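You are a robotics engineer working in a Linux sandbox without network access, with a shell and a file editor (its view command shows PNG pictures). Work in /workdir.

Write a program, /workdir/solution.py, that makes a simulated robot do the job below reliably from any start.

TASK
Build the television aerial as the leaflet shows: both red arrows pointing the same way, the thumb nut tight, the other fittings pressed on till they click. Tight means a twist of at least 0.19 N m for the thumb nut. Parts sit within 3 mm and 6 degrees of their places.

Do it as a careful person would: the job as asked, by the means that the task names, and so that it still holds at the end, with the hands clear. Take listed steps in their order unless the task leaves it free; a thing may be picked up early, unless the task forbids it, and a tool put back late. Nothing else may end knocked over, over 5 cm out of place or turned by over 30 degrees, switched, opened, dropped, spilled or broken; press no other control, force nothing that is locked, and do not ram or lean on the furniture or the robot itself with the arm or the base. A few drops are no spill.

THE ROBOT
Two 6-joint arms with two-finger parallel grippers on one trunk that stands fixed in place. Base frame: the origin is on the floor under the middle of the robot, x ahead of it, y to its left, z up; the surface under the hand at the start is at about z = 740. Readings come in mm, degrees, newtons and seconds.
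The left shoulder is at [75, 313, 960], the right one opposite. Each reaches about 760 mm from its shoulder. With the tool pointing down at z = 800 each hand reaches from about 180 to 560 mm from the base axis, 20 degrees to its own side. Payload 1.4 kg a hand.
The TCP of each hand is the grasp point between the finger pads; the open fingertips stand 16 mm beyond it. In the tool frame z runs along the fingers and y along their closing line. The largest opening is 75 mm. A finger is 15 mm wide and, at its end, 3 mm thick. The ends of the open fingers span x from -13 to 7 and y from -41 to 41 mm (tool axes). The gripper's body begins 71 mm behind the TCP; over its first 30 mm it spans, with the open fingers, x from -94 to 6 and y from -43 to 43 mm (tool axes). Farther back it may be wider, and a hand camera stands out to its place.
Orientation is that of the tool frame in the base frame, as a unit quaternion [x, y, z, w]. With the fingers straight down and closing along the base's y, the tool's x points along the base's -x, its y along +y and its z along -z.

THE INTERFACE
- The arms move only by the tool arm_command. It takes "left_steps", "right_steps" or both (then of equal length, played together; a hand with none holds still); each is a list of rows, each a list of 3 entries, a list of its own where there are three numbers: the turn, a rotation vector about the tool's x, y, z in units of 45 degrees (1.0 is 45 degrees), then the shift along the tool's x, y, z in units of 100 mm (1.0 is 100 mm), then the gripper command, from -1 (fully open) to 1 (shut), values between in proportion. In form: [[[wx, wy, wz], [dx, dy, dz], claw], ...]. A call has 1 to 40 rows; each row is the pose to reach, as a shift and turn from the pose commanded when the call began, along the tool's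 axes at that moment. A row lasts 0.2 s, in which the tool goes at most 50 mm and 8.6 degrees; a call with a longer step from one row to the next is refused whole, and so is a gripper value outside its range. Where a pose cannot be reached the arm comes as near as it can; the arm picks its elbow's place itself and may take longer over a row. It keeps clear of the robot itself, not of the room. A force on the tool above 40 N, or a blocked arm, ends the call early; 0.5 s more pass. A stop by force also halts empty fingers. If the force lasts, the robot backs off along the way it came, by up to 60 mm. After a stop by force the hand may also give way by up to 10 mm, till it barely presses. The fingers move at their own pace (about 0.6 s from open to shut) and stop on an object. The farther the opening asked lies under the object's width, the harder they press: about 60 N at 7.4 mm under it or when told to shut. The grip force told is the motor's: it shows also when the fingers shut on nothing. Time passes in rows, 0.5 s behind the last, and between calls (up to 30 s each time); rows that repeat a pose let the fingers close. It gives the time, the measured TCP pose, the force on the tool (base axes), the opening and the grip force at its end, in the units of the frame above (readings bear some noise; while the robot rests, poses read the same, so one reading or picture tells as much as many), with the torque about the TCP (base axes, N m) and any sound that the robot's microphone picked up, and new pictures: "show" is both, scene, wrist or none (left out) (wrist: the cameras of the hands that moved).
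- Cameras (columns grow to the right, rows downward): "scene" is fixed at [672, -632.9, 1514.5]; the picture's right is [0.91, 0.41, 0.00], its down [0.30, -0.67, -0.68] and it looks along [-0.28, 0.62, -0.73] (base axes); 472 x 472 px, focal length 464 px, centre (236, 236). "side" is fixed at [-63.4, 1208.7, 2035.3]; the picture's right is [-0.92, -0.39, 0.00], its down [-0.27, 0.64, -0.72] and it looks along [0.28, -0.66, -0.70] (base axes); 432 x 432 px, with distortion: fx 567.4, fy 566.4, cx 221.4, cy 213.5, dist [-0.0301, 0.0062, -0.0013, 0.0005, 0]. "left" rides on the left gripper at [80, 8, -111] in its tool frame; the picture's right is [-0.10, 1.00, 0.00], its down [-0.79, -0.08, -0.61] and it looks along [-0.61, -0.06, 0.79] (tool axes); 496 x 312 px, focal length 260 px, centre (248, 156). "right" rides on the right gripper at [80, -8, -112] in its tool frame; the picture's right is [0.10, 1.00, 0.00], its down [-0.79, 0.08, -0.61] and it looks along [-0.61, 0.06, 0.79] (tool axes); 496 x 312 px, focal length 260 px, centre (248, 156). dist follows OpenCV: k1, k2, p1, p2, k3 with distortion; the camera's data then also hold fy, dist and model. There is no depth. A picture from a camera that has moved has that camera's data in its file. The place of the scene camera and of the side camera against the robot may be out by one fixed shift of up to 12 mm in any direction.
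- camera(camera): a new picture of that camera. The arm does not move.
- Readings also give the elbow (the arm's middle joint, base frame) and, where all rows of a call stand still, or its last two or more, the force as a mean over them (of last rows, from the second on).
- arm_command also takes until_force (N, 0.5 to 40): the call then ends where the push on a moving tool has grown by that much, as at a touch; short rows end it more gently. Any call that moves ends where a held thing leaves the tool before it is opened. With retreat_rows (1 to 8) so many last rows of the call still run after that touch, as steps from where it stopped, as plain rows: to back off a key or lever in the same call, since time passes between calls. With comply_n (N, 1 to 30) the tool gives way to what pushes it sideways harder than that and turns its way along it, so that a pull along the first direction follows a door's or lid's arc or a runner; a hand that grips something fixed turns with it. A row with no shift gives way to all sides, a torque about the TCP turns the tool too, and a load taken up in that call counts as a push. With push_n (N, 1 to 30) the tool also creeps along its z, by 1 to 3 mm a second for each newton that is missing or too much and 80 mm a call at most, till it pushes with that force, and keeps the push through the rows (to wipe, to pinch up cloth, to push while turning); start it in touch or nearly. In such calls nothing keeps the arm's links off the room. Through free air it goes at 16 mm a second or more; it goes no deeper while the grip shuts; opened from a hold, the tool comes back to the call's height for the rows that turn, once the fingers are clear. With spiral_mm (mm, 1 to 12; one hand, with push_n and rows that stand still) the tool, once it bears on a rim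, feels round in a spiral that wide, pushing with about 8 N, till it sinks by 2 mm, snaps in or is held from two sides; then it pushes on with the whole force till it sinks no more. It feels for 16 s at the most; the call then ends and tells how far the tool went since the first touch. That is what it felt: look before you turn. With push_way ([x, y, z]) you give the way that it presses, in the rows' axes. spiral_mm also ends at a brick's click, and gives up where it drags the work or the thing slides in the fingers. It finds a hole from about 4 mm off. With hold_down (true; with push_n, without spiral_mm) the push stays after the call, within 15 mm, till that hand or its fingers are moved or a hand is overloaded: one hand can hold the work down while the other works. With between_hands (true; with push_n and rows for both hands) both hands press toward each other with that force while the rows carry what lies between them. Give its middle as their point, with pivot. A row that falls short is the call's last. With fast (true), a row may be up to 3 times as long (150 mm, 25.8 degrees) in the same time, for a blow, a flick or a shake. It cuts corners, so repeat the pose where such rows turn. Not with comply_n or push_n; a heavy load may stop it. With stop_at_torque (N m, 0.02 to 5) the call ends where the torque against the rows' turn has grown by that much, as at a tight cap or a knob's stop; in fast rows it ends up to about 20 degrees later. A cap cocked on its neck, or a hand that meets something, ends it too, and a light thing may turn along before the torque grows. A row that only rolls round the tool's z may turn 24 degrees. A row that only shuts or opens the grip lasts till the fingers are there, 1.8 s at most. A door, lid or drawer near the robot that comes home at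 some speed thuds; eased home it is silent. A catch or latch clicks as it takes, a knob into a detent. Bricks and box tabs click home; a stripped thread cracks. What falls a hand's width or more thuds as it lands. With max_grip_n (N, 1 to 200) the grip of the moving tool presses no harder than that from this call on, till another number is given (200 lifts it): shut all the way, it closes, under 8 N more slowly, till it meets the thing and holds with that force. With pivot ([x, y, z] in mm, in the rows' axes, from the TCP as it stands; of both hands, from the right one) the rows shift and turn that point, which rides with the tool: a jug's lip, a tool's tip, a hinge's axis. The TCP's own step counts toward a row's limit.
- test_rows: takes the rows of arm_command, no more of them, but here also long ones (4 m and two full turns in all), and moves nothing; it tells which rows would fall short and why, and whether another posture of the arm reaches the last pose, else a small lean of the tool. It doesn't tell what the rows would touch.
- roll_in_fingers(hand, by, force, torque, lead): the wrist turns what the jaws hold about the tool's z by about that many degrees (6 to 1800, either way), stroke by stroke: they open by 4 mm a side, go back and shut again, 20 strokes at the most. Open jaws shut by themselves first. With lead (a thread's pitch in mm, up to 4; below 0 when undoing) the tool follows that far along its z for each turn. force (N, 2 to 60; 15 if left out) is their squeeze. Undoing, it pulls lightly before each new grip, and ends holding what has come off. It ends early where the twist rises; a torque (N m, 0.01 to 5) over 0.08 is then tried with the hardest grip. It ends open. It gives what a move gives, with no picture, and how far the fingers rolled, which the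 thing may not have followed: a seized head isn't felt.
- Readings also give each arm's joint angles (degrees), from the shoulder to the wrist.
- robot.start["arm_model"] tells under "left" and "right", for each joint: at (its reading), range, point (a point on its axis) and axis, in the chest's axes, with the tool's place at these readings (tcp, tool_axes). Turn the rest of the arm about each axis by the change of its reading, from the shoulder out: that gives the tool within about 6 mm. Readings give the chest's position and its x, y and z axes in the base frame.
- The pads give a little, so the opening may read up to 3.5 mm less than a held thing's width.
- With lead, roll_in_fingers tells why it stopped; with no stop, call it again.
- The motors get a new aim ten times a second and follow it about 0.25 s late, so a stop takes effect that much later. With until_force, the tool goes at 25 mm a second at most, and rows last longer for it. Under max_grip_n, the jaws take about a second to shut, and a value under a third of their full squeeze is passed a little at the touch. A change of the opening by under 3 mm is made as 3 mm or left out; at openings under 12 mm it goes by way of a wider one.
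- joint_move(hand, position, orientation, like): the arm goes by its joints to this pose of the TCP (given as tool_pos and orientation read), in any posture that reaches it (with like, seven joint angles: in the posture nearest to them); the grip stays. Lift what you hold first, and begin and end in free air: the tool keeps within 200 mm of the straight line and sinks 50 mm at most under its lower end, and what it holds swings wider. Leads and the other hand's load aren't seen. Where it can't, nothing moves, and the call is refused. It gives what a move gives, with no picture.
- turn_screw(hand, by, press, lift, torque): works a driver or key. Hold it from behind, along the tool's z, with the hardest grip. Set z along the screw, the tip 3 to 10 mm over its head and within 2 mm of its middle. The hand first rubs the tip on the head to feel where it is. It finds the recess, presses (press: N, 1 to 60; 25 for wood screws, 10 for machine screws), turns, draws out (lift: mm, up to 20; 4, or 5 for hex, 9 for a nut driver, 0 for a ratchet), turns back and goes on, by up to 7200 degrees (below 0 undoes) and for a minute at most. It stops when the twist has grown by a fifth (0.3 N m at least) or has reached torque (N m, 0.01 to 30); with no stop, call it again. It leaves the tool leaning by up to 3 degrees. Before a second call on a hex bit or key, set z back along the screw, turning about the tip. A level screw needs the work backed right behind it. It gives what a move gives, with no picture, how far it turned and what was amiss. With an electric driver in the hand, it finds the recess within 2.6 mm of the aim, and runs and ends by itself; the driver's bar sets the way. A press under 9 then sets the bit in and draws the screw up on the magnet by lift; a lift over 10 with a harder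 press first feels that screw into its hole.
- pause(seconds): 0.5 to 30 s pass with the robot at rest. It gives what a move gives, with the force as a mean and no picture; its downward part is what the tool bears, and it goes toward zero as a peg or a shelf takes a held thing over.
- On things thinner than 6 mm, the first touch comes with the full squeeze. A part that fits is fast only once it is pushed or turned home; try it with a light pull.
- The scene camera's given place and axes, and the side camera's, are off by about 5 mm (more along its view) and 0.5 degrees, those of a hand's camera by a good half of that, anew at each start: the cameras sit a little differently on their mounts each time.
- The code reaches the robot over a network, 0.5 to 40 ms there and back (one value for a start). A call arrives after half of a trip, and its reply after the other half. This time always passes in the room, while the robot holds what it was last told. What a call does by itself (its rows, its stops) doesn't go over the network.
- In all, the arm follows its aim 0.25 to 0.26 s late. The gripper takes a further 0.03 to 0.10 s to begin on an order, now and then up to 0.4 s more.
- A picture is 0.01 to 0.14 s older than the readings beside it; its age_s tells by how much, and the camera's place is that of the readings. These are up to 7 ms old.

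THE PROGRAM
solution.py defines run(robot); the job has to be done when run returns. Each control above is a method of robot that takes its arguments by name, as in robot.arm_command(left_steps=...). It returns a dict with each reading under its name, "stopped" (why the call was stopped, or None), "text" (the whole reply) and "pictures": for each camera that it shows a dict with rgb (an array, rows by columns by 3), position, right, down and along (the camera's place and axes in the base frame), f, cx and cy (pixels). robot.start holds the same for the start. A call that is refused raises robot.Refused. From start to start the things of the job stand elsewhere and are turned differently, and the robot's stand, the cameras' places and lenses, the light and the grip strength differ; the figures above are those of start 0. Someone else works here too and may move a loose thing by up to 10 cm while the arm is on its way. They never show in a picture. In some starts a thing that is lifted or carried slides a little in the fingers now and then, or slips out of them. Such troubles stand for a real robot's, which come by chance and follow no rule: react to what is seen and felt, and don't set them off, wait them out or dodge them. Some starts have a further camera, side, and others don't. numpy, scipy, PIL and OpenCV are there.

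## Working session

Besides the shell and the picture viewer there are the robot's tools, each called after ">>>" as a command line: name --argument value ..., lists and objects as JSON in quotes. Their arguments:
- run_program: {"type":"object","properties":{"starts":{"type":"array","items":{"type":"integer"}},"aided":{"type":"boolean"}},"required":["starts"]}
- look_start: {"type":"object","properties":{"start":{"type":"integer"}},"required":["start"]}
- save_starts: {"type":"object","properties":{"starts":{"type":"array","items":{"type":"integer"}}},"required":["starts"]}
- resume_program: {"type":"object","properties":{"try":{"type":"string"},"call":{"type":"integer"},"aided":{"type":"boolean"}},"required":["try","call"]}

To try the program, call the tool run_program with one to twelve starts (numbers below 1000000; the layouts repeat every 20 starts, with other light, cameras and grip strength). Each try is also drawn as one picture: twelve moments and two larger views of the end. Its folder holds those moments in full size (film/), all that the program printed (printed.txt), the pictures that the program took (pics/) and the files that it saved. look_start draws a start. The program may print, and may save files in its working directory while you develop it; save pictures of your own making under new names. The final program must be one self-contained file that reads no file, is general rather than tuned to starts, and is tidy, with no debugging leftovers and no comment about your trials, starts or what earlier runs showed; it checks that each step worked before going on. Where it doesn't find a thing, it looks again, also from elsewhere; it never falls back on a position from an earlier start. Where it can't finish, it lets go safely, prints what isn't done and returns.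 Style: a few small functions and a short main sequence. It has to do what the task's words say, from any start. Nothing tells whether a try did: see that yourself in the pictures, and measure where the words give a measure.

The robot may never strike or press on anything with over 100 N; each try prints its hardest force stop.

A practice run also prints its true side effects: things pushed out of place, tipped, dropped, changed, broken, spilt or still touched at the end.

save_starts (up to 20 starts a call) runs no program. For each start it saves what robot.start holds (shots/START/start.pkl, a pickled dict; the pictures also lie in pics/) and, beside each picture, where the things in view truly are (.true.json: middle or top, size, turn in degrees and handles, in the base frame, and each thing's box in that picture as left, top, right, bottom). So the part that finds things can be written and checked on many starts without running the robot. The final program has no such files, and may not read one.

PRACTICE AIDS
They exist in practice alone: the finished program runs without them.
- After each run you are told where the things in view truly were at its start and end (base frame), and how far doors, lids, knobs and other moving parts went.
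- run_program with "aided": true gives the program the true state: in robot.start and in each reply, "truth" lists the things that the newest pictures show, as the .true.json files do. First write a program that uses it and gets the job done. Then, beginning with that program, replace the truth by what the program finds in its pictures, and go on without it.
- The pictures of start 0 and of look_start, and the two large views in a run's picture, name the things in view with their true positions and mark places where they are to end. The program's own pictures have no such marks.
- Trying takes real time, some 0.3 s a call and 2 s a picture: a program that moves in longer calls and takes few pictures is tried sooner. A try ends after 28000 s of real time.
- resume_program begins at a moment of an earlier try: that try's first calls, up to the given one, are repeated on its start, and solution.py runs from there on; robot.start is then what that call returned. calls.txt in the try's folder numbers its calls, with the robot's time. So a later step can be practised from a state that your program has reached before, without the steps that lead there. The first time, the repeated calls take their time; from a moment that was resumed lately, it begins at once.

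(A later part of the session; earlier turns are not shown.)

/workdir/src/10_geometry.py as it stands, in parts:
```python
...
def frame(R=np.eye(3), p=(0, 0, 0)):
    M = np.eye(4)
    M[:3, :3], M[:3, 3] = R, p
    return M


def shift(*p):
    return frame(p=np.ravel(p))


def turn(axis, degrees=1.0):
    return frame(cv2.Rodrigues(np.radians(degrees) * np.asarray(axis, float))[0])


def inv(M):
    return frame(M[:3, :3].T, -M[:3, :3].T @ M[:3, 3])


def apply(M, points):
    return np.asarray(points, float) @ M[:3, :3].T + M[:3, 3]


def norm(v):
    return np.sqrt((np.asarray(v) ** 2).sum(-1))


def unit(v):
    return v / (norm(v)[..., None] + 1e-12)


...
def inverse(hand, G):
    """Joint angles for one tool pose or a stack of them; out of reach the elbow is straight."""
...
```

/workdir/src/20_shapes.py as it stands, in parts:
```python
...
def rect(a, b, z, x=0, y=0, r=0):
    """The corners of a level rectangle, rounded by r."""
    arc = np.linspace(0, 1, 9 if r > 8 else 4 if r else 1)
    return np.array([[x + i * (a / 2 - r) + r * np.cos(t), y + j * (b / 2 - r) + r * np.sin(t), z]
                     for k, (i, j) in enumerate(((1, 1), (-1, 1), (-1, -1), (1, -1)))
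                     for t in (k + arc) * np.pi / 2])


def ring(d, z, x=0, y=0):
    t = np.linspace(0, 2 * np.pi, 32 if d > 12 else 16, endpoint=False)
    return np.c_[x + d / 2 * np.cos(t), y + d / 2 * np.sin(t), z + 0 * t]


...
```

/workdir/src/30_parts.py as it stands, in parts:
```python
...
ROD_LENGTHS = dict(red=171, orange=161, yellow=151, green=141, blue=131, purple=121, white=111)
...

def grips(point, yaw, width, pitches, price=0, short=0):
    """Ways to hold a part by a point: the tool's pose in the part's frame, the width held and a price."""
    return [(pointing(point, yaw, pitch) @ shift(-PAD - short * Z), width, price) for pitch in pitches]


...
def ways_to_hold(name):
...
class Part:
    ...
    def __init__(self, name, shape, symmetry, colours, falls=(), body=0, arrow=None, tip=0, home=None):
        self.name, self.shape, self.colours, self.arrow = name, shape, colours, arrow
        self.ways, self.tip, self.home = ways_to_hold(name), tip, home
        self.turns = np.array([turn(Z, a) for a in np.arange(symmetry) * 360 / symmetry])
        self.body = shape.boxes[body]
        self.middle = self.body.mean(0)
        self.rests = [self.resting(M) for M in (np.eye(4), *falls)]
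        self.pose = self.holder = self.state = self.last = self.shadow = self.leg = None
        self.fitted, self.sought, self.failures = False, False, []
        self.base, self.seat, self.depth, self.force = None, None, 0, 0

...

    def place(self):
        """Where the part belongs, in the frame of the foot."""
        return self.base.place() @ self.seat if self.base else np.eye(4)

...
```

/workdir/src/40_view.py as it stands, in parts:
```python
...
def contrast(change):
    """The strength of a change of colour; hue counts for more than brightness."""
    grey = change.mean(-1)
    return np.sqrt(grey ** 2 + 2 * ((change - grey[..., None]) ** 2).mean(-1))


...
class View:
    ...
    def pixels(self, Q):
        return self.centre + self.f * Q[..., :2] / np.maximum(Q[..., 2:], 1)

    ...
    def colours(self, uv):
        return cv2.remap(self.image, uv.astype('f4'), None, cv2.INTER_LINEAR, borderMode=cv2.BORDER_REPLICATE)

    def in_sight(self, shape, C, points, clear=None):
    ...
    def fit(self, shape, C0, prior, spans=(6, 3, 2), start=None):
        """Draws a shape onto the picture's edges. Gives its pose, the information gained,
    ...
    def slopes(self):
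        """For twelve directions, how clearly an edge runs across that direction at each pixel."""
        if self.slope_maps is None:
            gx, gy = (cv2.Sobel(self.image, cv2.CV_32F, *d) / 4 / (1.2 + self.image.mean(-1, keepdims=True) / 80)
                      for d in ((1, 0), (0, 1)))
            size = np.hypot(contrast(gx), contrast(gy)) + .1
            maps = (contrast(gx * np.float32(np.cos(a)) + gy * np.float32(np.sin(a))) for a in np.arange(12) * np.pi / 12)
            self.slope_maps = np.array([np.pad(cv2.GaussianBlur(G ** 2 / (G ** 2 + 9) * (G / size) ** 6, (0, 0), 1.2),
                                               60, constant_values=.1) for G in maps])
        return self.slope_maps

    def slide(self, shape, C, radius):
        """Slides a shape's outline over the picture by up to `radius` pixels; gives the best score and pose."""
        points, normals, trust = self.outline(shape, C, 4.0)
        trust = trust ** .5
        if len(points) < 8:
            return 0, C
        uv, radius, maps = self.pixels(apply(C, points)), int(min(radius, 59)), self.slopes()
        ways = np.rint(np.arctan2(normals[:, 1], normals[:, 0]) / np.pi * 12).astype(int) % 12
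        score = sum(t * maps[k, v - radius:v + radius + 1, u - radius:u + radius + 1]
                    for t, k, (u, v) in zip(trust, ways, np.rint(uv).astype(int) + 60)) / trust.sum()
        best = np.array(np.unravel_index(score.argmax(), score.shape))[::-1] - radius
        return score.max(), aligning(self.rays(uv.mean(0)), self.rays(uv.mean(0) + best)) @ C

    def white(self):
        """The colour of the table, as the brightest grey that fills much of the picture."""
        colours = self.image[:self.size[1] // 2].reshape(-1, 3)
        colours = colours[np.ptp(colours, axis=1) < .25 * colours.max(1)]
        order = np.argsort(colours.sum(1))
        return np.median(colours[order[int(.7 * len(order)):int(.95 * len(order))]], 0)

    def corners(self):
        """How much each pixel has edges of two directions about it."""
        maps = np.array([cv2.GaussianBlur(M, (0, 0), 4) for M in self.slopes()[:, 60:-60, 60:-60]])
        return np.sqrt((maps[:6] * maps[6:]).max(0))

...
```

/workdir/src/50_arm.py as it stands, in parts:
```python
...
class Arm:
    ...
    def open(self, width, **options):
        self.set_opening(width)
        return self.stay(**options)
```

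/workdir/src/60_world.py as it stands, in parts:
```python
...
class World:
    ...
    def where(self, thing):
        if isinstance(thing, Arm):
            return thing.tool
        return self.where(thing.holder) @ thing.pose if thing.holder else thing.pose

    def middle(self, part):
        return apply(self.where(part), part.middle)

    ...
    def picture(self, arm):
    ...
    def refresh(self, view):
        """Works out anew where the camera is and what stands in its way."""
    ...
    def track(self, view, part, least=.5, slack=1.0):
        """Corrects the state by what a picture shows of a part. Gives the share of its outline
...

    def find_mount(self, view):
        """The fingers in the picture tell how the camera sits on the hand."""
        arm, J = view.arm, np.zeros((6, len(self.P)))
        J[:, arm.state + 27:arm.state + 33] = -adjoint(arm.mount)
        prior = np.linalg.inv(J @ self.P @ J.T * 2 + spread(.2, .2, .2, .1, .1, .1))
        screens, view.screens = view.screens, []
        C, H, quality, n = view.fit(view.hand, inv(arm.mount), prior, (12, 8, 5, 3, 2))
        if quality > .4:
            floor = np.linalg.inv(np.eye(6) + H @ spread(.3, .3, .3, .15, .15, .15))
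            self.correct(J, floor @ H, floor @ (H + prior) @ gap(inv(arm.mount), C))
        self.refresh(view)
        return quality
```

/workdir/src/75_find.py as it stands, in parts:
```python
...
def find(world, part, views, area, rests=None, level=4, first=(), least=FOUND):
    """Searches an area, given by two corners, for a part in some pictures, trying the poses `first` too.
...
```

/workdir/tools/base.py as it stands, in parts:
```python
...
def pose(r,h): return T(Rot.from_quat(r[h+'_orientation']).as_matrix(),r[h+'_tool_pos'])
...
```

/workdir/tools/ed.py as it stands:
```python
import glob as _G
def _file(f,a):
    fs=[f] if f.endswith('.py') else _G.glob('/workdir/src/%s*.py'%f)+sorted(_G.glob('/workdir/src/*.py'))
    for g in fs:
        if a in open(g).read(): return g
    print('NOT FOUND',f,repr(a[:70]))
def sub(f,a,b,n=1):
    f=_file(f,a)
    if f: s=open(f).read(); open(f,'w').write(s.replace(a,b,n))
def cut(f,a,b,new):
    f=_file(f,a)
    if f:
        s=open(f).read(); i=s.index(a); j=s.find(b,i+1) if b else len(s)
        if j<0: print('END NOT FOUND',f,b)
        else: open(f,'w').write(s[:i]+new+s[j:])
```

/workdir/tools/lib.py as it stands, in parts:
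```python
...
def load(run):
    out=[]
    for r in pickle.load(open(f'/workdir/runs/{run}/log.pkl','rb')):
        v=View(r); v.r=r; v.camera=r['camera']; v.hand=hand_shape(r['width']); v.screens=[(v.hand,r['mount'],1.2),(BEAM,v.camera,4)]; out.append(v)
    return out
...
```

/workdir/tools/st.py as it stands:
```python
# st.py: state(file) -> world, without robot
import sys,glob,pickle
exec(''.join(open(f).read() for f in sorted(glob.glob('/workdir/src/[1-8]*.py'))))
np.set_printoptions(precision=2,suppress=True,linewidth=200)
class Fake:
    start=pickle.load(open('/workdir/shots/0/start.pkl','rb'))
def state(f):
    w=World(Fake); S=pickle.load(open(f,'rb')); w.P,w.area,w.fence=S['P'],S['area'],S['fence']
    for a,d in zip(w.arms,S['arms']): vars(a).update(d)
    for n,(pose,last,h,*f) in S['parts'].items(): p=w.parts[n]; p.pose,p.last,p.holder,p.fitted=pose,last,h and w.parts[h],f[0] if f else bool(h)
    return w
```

```bash
cd /workdir && cat exp/common.py; ls runs/035_start23/pics | grep png | sort -n | tr '\n' ' '; cat > /tmp/a.py <<'E'
exec(open('/workdir/tools/st.py').read())
for f in sorted(glob.glob('/workdir/runs/035_start23/state*'),key=lambda f:float(f.split('_')[-1][:-4])):
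    S=pickle.load(open(f,'rb')); print(f[-10:],S['tag'],{n:(t['centre'],t['yaw'],t['tilt']) for n,t in S['TH'].items() if n in(S['tag'],'boom','nut')})
E
python /tmp/a.py
```

```text
import pickle
NAMES={'aerial foot':'foot','aerial boom':'boom','aerial mast':'mast','dipole lid':'lid','gain knob':'knob','loop dipole':'dipole','reflector grid':'reflector','thick washer':'washer','thumb nut':'nut'}
def truths(reply):
    out={}
    for t in reply.get('truth') or []:
        n=NAMES.get(t['name'])
        if 'director' in t['name']: n={v:k for k,v in ROD_LENGTHS.items()}[int(round(t['size'][1]))]
        if n: out[n]=t
    return out
def truth_pose(n,t):
    M=shift(*t['centre'][:2],t['foot_top_z'][0])@turn(Z,t['yaw'])
    if n=='boom': M=M@shift(-3,0,0)
    return M
LOG=[]
def keep(view,tag,**k):
    a=view.arm
    LOG.append(dict(rgb=view.rgb,f=view.f,cx=view.centre[0]+.5,cy=view.centre[1]+.5,hand=a.hand,read=a.read.copy(),q=a.q.copy(),mount=a.mount.copy(),camera=view.camera.copy(),width=a.width,tag=tag,truth=truths(a.reply),t=a.reply['t'],**k))
def dump(): pickle.dump(LOG,open('log.pkl','wb'))
np.set_printoptions(precision=2,suppress=True,linewidth=170)
def aided_start(robot,views=6):
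    w=World(robot); th=truths(robot.start)
    for a in w.arms:
        v=w.picture(a); print('mount',w.find_mount(v))
    for n,t in th.items(): w.put(w.parts[n],truth_pose(n,t),spread(.4,.4,.2,.05,.05,.4) if n=='foot' else spread(1.5,1.5,.3,.3,.3,1))
    foot=w.parts['foot']
    for a in w.arms:
        travel(w,a,rest(a.hand))
    for a in w.arms:
        dirs=[]
        for k in range(views):
            v=look_at(w,a,foot.pose[:3,3]+[0,0,30],260 if k<2 else 200,dirs,room=35 if k<2 else 20)
            if k<3: w.find_mount(v)
            q=w.track(v,foot); keep(v,'foot',quality=q)
        print(a.hand,q,a.errors[1],a.origin)
        travel(w,a,rest(a.hand))
    return w,th
CALLS=[]
_call=Arm.call
def _logged(self,rows,show=None,**o):
    r=_call(self,rows,show,**o); h=self.hand
    CALLS.append(dict(hand=h,cmd=inverse(h,self.command),read=self.read.copy(),F=np.array(r[h+'_ft_force']),T=np.array(r[h+'_torque']),t=r['t'],n=len(rows),o=o,stopped=r['stopped'],way=self.way.copy(),width=self.width,joints=r.get(h+'_joint angles'),text=[l for l in r['text'].split('\n') if not l.startswith(('t:','left_','right_','chest','truth'))]))
    return r
Arm.call=_logged
def dump(): pickle.dump(LOG,open('log.pkl','wb')); pickle.dump(CALLS,open('calls.pkl','wb'))
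import glob
def save(w,tag='',**more):
    t=max(a.reply['t'] for a in w.arms)
    ref=lambda v:('@arm',v.hand) if isinstance(v,Arm) else ('@part',v.name) if isinstance(v,Part) else v
    S=dict(P=w.P,more=more,tag=tag,arms=[{k:ref(v) for k,v in vars(a).items() if k not in('robot','reply')} for a in w.arms],
           parts={n:{k:ref(v) for k,v in vars(p).items() if k not in('shape','ways','turns','middle')} for n,p in w.parts.items()},
           world={k:v for k,v in vars(w).items() if k not in('robot','arms','parts','P','views')})
    pickle.dump(S,open('state_%.1f.pkl'%t,'wb')); print('SAVED',tag,'%.1f'%t)
def restore(robot):
    fs=sorted(glob.glob('/workdir/runs/*/state_%.1f.pkl'%robot.start['t']))
    if not fs: return None
    S=pickle.load(open(fs[-1],'rb')); w=World(robot); w.P=S['P']; print('RESTORED',fs[-1],S['tag'])
    A={a.hand:a for a in w.arms}
    un=lambda v:(A if v[0]=='@arm' else w.parts)[v[1]] if isinstance(v,tuple) and len(v)==2 and isinstance(v[0],str) and v[0][:1]=='@' else v
    for a,d in zip(w.arms,S['arms']): vars(a).update({k:un(v) for k,v in d.items()})
    for n,d in S['parts'].items(): vars(w.parts[n]).update({k:un(v) for k,v in d.items()})
    vars(w).update(S['world']); w.more=S['more']
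    return w
468_right.png 469_right.png 470_right.png 471_right.png 473_right.png 478_right.png 479_right.png 480_right.png 482_right.png 490_right.png 491_right.png 499_right.png 502_left.png 503_left.png 511_left.png 575_left.png 581_left.png 589_left.png 653_left.png 660_left.png 724_left.png 731_left.png 795_left.png 802_left.png 866_left.png 874_left.png 937_left.png 945_left.png 962_left.png 964_right.png 965_right.png 966_right.png 971_right.png 972_right.png 973_right.png 985_right.png 986_right.png 988_right.png 989_right.png 994_right.png 995_right.png 996_right.png 1008_right.png 1009_right.png 1010_right.png 1011_right.png 1016_right.png 1018_right.png 1019_right.png 1027_right.png 1030_left.png 1031_left.png 1032_left.png 1033_left.png 1038_left.png 1040_left.png 1041_left.png 1042_left.png 1043_left.png 1053_left.png 1054_left.png 1055_left.png 1056_left.png 1061_left.png 1062_left.png 1063_left.png 1064_left.png 1077_left.png 1078_left.png 1079_left.png 1080_left.png 1081_left.png 1086_left.png 1087_left.png 1092_left.png 1093_left.png 1094_left.png 1095_left.png 1100_left.png 1101_left.png 1102_left.png 1114_left.png 1124_left.png 1137_left.png 1149_left.png 1162_left.png 1172_left.png 1185_left.png 1186_left.png 1196_left.png 1208_left.png 1217_left.png 1228_left.png 1236_left.png 1246_left.png 1260_left.png 1261_left.png 1269_left.png 1278_left.png 1292_left.png 1303_left.png 1315_left.png 1327_left.png 1340_left.png 1341_left.png 1350_left.png 1362_left.png 1373_left.png 1381_left.png 1382_left.png 1383_left.png 1418_left.png 1421_left.png _931.1.pkl washer {'boom': ([343.0, 52.0, 868.0], 112.0, 0), 'washer': ([343.0, 49.0, 873.0], 158.0, 0), 'nut': ([344.0, 49.0, 888.0], -103.0, 0)}
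1447.8.pkl nut {'boom': ([343.0, 52.0, 868.0], 112.0, 0), 'nut': ([344.0, 49.0, 882.0], -32.0, 0)}
1492.1.pkl dipole {'boom': ([343.0, 52.0, 868.0], 112.0, 0), 'nut': ([344.0, 49.0, 882.0], -32.0, 0), 'dipole': ([392.0, -70.0, 882.0], 112.0, 0)}
1530.8.pkl reflector {'boom': ([343.0, 52.0, 868.0], 112.0, 0), 'nut': ([344.0, 49.0, 882.0], -32.0, 0), 'reflector': ([411.0, -116.0, 919.0], -68.0, 0)}
1571.7.pkl lid {'boom': ([343.0, 52.0, 868.0], 112.0, 0), 'nut': ([344.0, 49.0, 882.0], -32.0, 0), 'lid': ([392.0, -70.0, 897.0], -67.0, 0)}
1629.2.pkl red {'boom': ([343.0, 52.0, 868.0], 112.0, 0), 'nut': ([344.0, 49.0, 882.0], -32.0, 0), 'red': ([375.0, -27.0, 882.0], 112.0, 0)}
1674.5.pkl orange {'boom': ([343.0, 52.0, 868.0], 112.0, 0), 'nut': ([344.0, 49.0, 882.0], -32.0, 0), 'orange': ([361.0, 6.0, 882.0], -69.0, 0)}
```

```bash
cd /workdir && python - <<'E'
import cv2,numpy as np
ids=[1077,1078,1079,1080,1081,1086,1087,1092,1094,1095,1100,1101,1102,1114,1137,1172,1186,1261,1341,1381,1382,1383,1418,1421]
ims=[]
for i in ids:
    im=cv2.imread('runs/035_start23/pics/%d_left.png'%i)
    im=np.zeros((312,496,3),'u1') if im is None else im
    im=cv2.resize(im,(372,234),interpolation=cv2.INTER_AREA); cv2.putText(im,str(i),(4,16),0,.6,(0,0,255),2); ims.append(im)
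cv2.imwrite('v/a.png',np.vstack([np.hstack(ims[k:k+4]) for k in range(0,24,4)]))
E
```

```text
(no output)
```

View /workdir/v/a.png

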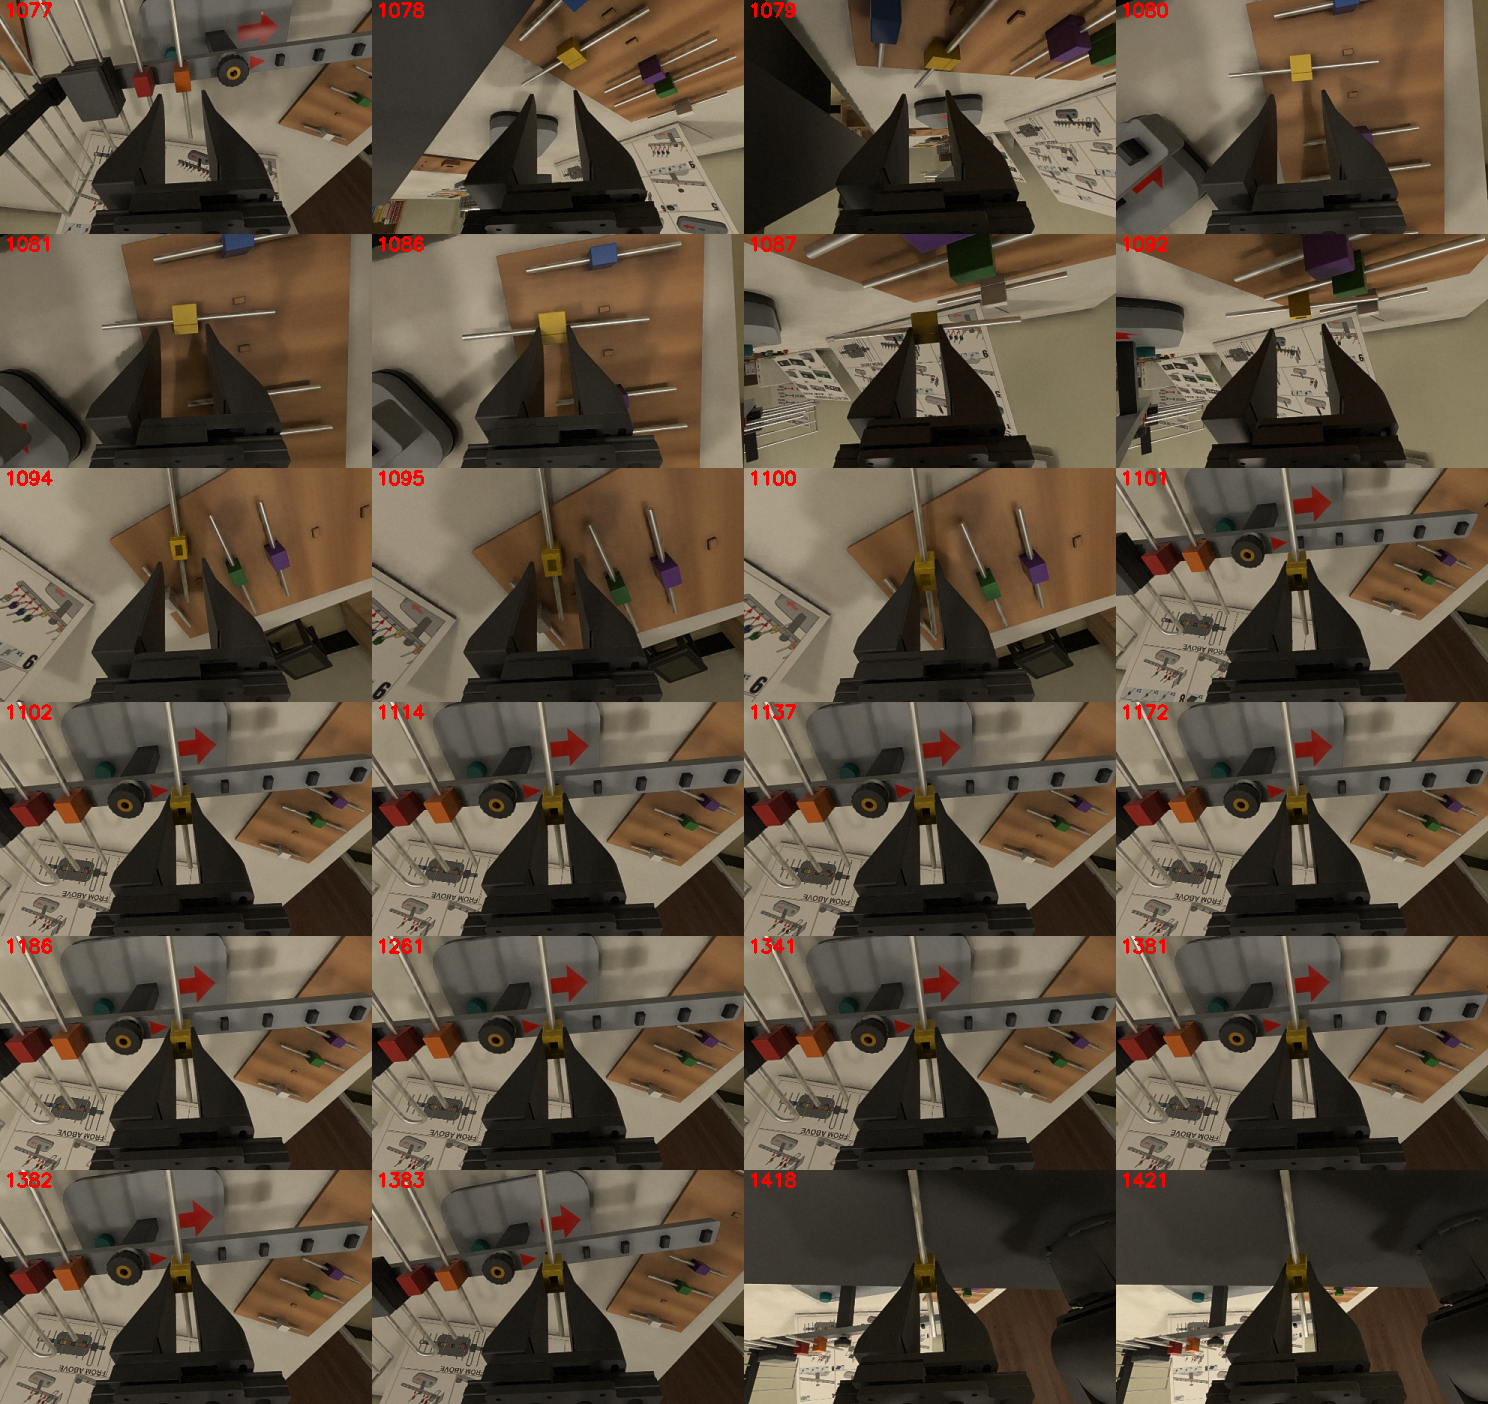

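```bash
cd /workdir && for d in runs/02[5-9]* runs/03[0-2]*; do echo $d $(stat -c %y $d/solution.py | cut -c12-19) $(stat -c %y $d/film.png 2>/dev/null| cut -c12-19) $(wc -l < $d/calls.txt); done | tail -32; python - <<'E'
import cv2,numpy as np
ims=[]
for i,(x,y) in {1078:(265,72),1079:(262,75),1080:(246,90),1081:(247,112),1092:(245,92),1094:(238,108),1100:(240,135),1102:(240,140)}.items():
    im=cv2.imread('runs/035_start23/pics/%d_left.png'%i)[y-40:y+40,x-40:x+40]
    im=cv2.resize(im,(320,320),interpolation=cv2.INTER_CUBIC); cv2.putText(im,str(i),(4,16),0,.6,(0,0,255),2); ims.append(im)
cv2.imwrite('v/a.png',np.vstack([np.hstack(ims[k:k+4]) for k in range(0,8,4)]))
E
```

```text
runs/025_start20 19:01:03 00:00:00 36
runs/025_start21 19:01:04 00:00:00 36
runs/025_start26 19:01:04 00:00:00 34
runs/025_start27 19:01:04 00:00:00 38
runs/026_start22 19:01:59 00:00:00 36
runs/026_start23 19:02:00 00:00:00 34
runs/026_start24 19:02:00 00:00:00 40
runs/026_start25 19:01:59 00:00:00 36
runs/026_start28 19:02:10 00:00:00 34
runs/026_start29 19:02:11 00:00:00 38
runs/026_start30 19:02:11 00:00:00 34
runs/026_start31 19:02:10 00:00:00 34
runs/027_start32 19:03:10 00:00:00 34
runs/027_start33 19:03:09 00:00:00 34
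runs/027_start34 19:03:10 00:00:00 27
runs/027_start35 19:02:59 00:00:00 41
runs/027_start36 19:03:11 00:00:00 34
runs/027_start37 19:02:59 00:00:00 38
runs/027_start38 19:02:59 00:00:00 32
runs/027_start39 19:02:59 00:00:00 36
runs/028_start20 19:40:19 00:00:00 21
runs/028_start21 19:40:19 00:00:00 21
runs/028_start23 19:40:20 00:00:00 15
runs/029_start20 19:43:25 00:00:00 30
runs/029_start21 19:43:25 00:00:00 51
runs/029_start23 19:43:25 00:00:00 50
runs/030_start20 19:48:49 00:00:00 72
runs/030_start21 19:48:49 00:00:00 128
runs/030_start23 19:48:50 00:00:00 61
runs/031_start20 20:09:04 00:00:00 161
runs/031_start23 20:09:05 00:00:00 259
runs/032_start23 20:17:37 00:00:00 259
```

View /workdir/v/a.png

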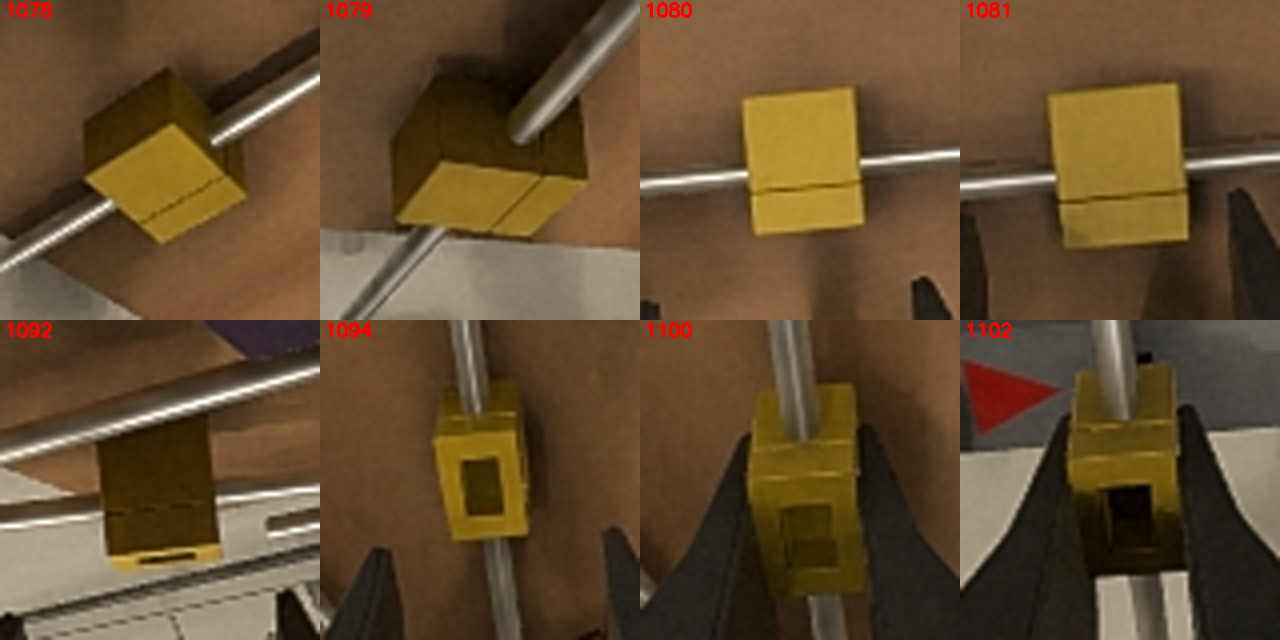

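```bash
cd /workdir && cat runs/035_start23/pics/1078_left.json; cat > /tmp/a.py <<'E'
exec(open('/workdir/tools/st.py').read())
import json
w=state('/workdir/runs/035_start23/state_1674.5.pkl'); arm=w.arms[0]
tape=pickle.load(open('/workdir/runs/031_start23/tape.pkl','rb')); r=[e[2] for e in tape if 'left' in e[2]['pictures']][3]; p=r['pictures']['left']
cam=lambda p:frame(np.c_[p['right'],p['down'],p['along']],p['position'])
x=np.array(r['left_orientation']); T=shift(r['left_tool_pos'])@turn(unit(x[:3]),2*np.degrees(np.arctan2(norm(x[:3]),x[3]))); mount=inv(T)@cam(p)
def view(i,width):
    j=json.load(open('/workdir/runs/035_start23/pics/%d_left.json'%i)); j['rgb']=cv2.imread('/workdir/runs/035_start23/pics/%d_left.png'%i)[...,::-1].copy()
    C=cam(j); U,_,V=np.linalg.svd(C[:3,:3]); C[:3,:3]=U@V
    arm.read=inverse('left',C@inv(mount)); arm.width=width; arm.reply={'pictures':{'left':j}}; arm.travel=50
    return picture(w,arm)
p=w.parts['yellow']; print(p.pose)
place=w.middle(p); pose=p.pose; vs=[]
for i in (1078,1079):
    vs.append(view(i,30)); fit=find(w,p,vs,(place[:2]-25,place[:2]+25),first=[pose],least=.48); pose=fit.pose; print(fit.quality,fit.lead,fit.merit,fit.pose[:3,2],w.middle(p))
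E
python /tmp/a.py
```

```text
{"position": [146.2, 395.2, 895.1], "right": [0.7513, 0.6594, 0.0301], "down": [0.2806, -0.3603, 0.8897], "along": [0.5974, -0.6599, -0.4557], "f": 259.5, "cx": 248.0, "cy": 156.0, "age_s": 0.023}[[ -0.     0.19   0.98 243.59]
 [  0.     0.98  -0.19 303.43]
 [ -1.    -0.    -0.   754.99]
 [  0.     0.     0.     1.  ]]
0.7132343552668735 1.0038005320244878 2.622215170475536 [ 0.98 -0.18  0.  ] [256.74 299.04 754.99]
0.6955032897613047 1.145294614388334 3.3146246024890225 [ 0.98 -0.18 -0.  ] [255.64 298.92 755.09]
```

```bash
cd /workdir && cat > /tmp/e.py <<'E'
exec(open('/workdir/tools/ed.py').read())
sub('30','''def grips(point''','''def cues_of(name):
    """Marks that tell a part's ends apart, as points on the mark, points beside it and the normal of their face."""
    def across(x, *levels):
        return np.array([[x, y, z] for y in np.linspace(-7, 7, 12) for z in levels])

    if name in ROD_LENGTHS:
        hole = (rect(2.5, 6, 0, r=1), np.r_[rect(10.4, 15.4, 0, r=2), rect(10.4, 6, 0)], -Z)
        return [hole] + [(across(7 * s, 7), across(7 * s, 5.5, 8.5), s * X) for s in (1, -1)]
    return dict(knob=[(ring(3, 0), ring(12, 0), -Z)], nut=[(ring(8.6, 14), ring(18, 14), Z)]).get(name, [])


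def grips(point''')
sub('30','self.ways, self.tip, self.home = ways_to_hold(name), tip, home','self.ways, self.cues, self.tip, self.home = ways_to_hold(name), cues_of(name), tip, home')
sub('30','''    def place(self):''','''    def flipped(self, pose, axis=Y):
        return pose @ shift(self.middle) @ turn(axis, 180) @ shift(-self.middle)

    def place(self):''')
sub('40','''    def white(self):''','''    def marked(self, shape, C, inner, outer, normal):
        """Log odds that the picture has a mark at some points of a face, and not beside them."""
        sight = inv(C)[:3, 3] - inner.mean(0)
        if unit(sight) @ normal < .3 or self.in_sight(shape, C, np.r_[inner, outer]).mean() < .8:
            return 0
        a, b = (self.colours(self.pixels(apply(C, points + np.linspace(-1.2, 1.2, 7)[:, None, None] * Z))).mean(1)
                for points in (inner, outer))
        strength = (contrast(a - b) / (b.mean(-1) + 15)).max()
        return np.clip(np.log(strength / (.06 if normal[2] else .02) + 1e-6), -1, 1) * min(1, 200 / norm(sight)) ** 2

    def white(self):''')
sub('40','''            self.slope_maps = np.array([np.pad(cv2.GaussianBlur(G ** 2 / (G ** 2 + 9) * (G / size) ** 6, (0, 0), 1.2),
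                                               60, constant_values=.1) for G in maps])''','''            self.slope_maps = np.array([np.pad(cv2.GaussianBlur(255 * G ** 2 / (G ** 2 + 9) * (G / size) ** 6, (0, 0), 1.2),
                                               60, constant_values=25).astype('u1') for G in maps])''')
sub('40','trust = trust ** .5\n','trust = np.float32(trust ** .5)\n')
sub('40',"np.rint(uv).astype(int) + 60)) / trust.sum()","np.rint(uv).astype(int) + 60)) / trust.sum() / 255")
sub('40',"cv2.GaussianBlur(M, (0, 0), 4) for M in self.slopes()","cv2.GaussianBlur(M / np.float32(255), (0, 0), 4) for M in self.slopes()")
sub('60','''    def find_mount(''','''    def right_way_round(self, view, part):
        """Log odds from a picture that a part lies as it is thought to, and not with its ends swapped."""
        C = inv(self.refresh(view).camera) @ self.where(part)
        return sum(view.marked(part.shape, C, *cue) - view.marked(part.shape, part.flipped(C), *cue) for cue in part.cues)

    def find_mount(''')
E
python /tmp/e.py; python -c "import numpy;print(numpy.__version__)"; cat >> /tmp/a.py <<'E'
def rep(v): 
    C=inv(w.refresh(v).camera)@w.where(p); return [np.round([v.marked(p.shape,M,*c) for c in p.cues],2) for M in (C,p.flipped(C))],w.right_way_round(v,p)
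for v in vs: print(rep(v))
for i in (1080,1081):
    v=view(i,36); print(w.track(v,p,.4),rep(v))
for n,i in (('blue',1080),('purple',1078),('green',1078),('purple',1094),('green',1094),('white',1094),('orange',1077),('red',1077)):
    p=w.parts[n]; v=view(i,30); print(n,w.track(v,p,.4),rep(v))
E
python /tmp/a.py
```

```text
2.3.5
[[ -0.     0.19   0.98 243.59]
 [  0.     0.98  -0.19 303.43]
 [ -1.    -0.    -0.   754.99]
 [  0.     0.     0.     1.  ]]
0.7132343552668735 1.0038005320244878 2.622215170475536 [ 0.98 -0.18  0.  ] [256.74 299.04 754.99]
0.6958083797206646 1.1399523313793827 3.317312263346957 [ 0.98 -0.18 -0.  ] [255.34 298.77 755.08]
([array([ 1.,  0., -1.]), array([0.  , 0.97, 0.  ])], np.float64(-0.9728193962471927))
([array([ 1.,  0., -1.]), array([0., 1., 0.])], np.float32(-1.0))
(np.float64(0.5106891458134364), np.float64(96.8239906734951)) ([array([ 0.,  0., -1.]), array([0., 1., 0.])], np.float32(-2.0))
(np.float64(0.5855056416443066), np.float64(113.26826258349428)) ([array([ 0.,  0., -1.]), array([0., 1., 0.])], np.float32(-2.0))
blue (np.float64(0.5705500080006533), np.float64(58.519038988498046)) ([array([0, 0, 0]), array([0, 0, 0])], 0)
purple (np.float64(0.6227347958508943), np.float64(100.54101966249685)) ([array([0.  , 0.  , 0.71]), array([ 0.47, -0.74,  0.  ])], np.float64(0.9837081754114572))
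green (np.float64(0.5753842329828689), np.float64(82.32987404449668)) ([array([0, 0, 0]), array([ 0.55,  0.  , -0.29])], np.float64(-0.2655769396643882))
purple (np.float64(0.6454560318310859), np.float64(111.61872842649652)) ([array([0, 0, 0]), array([-0.61,  0.  ,  0.  ])], np.float64(0.6136369529504685))
green (np.float64(0.6334167171835875), np.float64(98.27414595449585)) ([array([0, 0, 0]), array([-0.5,  0. ,  0. ])], np.float64(0.4975284743076003))
white (np.float64(0.6222717296181205), np.float64(67.62461179749812)) ([array([ 0.  ,  0.  , -0.08]), array([ 0.  , -0.78,  0.  ])], np.float64(0.6969230323242774))
orange (np.float64(0.7564139636933421), np.float64(105.35185471849553)) ([array([0, 0, 0]), array([0.5, 0. , 0. ])], np.float32(-0.5028801))
red (np.float64(0.6524089832618172), np.float64(95.78002932549742)) ([array([0, 0, 0]), array([-0.29,  0.  ,  0.  ])], np.float32(0.2929045))
```

```bash
cd /workdir && cat > /tmp/e.py <<'E'
exec(open('/workdir/tools/ed.py').read())
cut('40','        a, b = (self.colours(','        return np.clip(np.log','''        slack = np.linspace(-1.2, 1.2, 7)[:, None, None] * (Z - normal[2] * normal)
        a, b, c = (np.median(self.colours(self.pixels(apply(C, points + slack))), 1) for points in (inner, outer[::2], outer[1::2]))
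        strength = (np.minimum(contrast(a - b), contrast(a - c)) * (((a - b) * (a - c)).sum(1) > 0) / (b.mean(-1) + 15)).max()
''')
sub('40','(.06 if normal[2] else .02)','(.05 if normal[2] else .015)')
E
python /tmp/e.py; python /tmp/a.py | tail -12 | sed 's/np.float..//g; s/array//g'
```

```text
([([ 0.58,  0.  , -1.  ]), ([0.  , 0.97, 0.  ])], (-1.3927996837990726))
([([-1. ,  0. , -0.3]), ([0., 1., 0.])], (-2.2983136))
((0.5106891458134364), (96.8239906734951)) ([([ 0.,  0., -1.]), ([0., 1., 0.])], (-2.0))
((0.5855056416443066), (113.26826258349428)) ([([ 0.,  0., -1.]), ([0., 1., 0.])], (-2.0))
blue ((0.5705500080006533), (58.519038988498046)) ([([0, 0, 0]), ([0, 0, 0])], 0)
purple ((0.6227347958508943), (100.54101966249685)) ([([0.  , 0.  , 0.71]), ([-0.3 , -0.74,  0.  ])], (1.748056764260397))
green ((0.5753842329828689), (82.32987404449668)) ([([0, 0, 0]), ([ 0.13,  0.  , -0.56])], (0.43422425357464467))
purple ((0.6454560318310859), (111.61872842649652)) ([([0, 0, 0]), ([-0.93,  0.  ,  0.  ])], (0.9263538538105406))
green ((0.6334167171835875), (98.27414595449585)) ([([0, 0, 0]), ([-0.95,  0.  ,  0.  ])], (0.9475795166041043))
white ((0.6222717296181205), (67.62461179749812)) ([([ 0.  ,  0.  , -0.27]), ([ 0.  , -0.78,  0.  ])], (0.5103889523640491))
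orange ((0.7564139636933421), (105.35185471849553)) ([([0, 0, 0]), ([-0.39,  0.  ,  0.  ])], (0.3940448))
red ((0.6524089832618172), (95.78002932549742)) ([([0, 0, 0]), ([-0.86,  0.  ,  0.  ])], (0.8571717))
```

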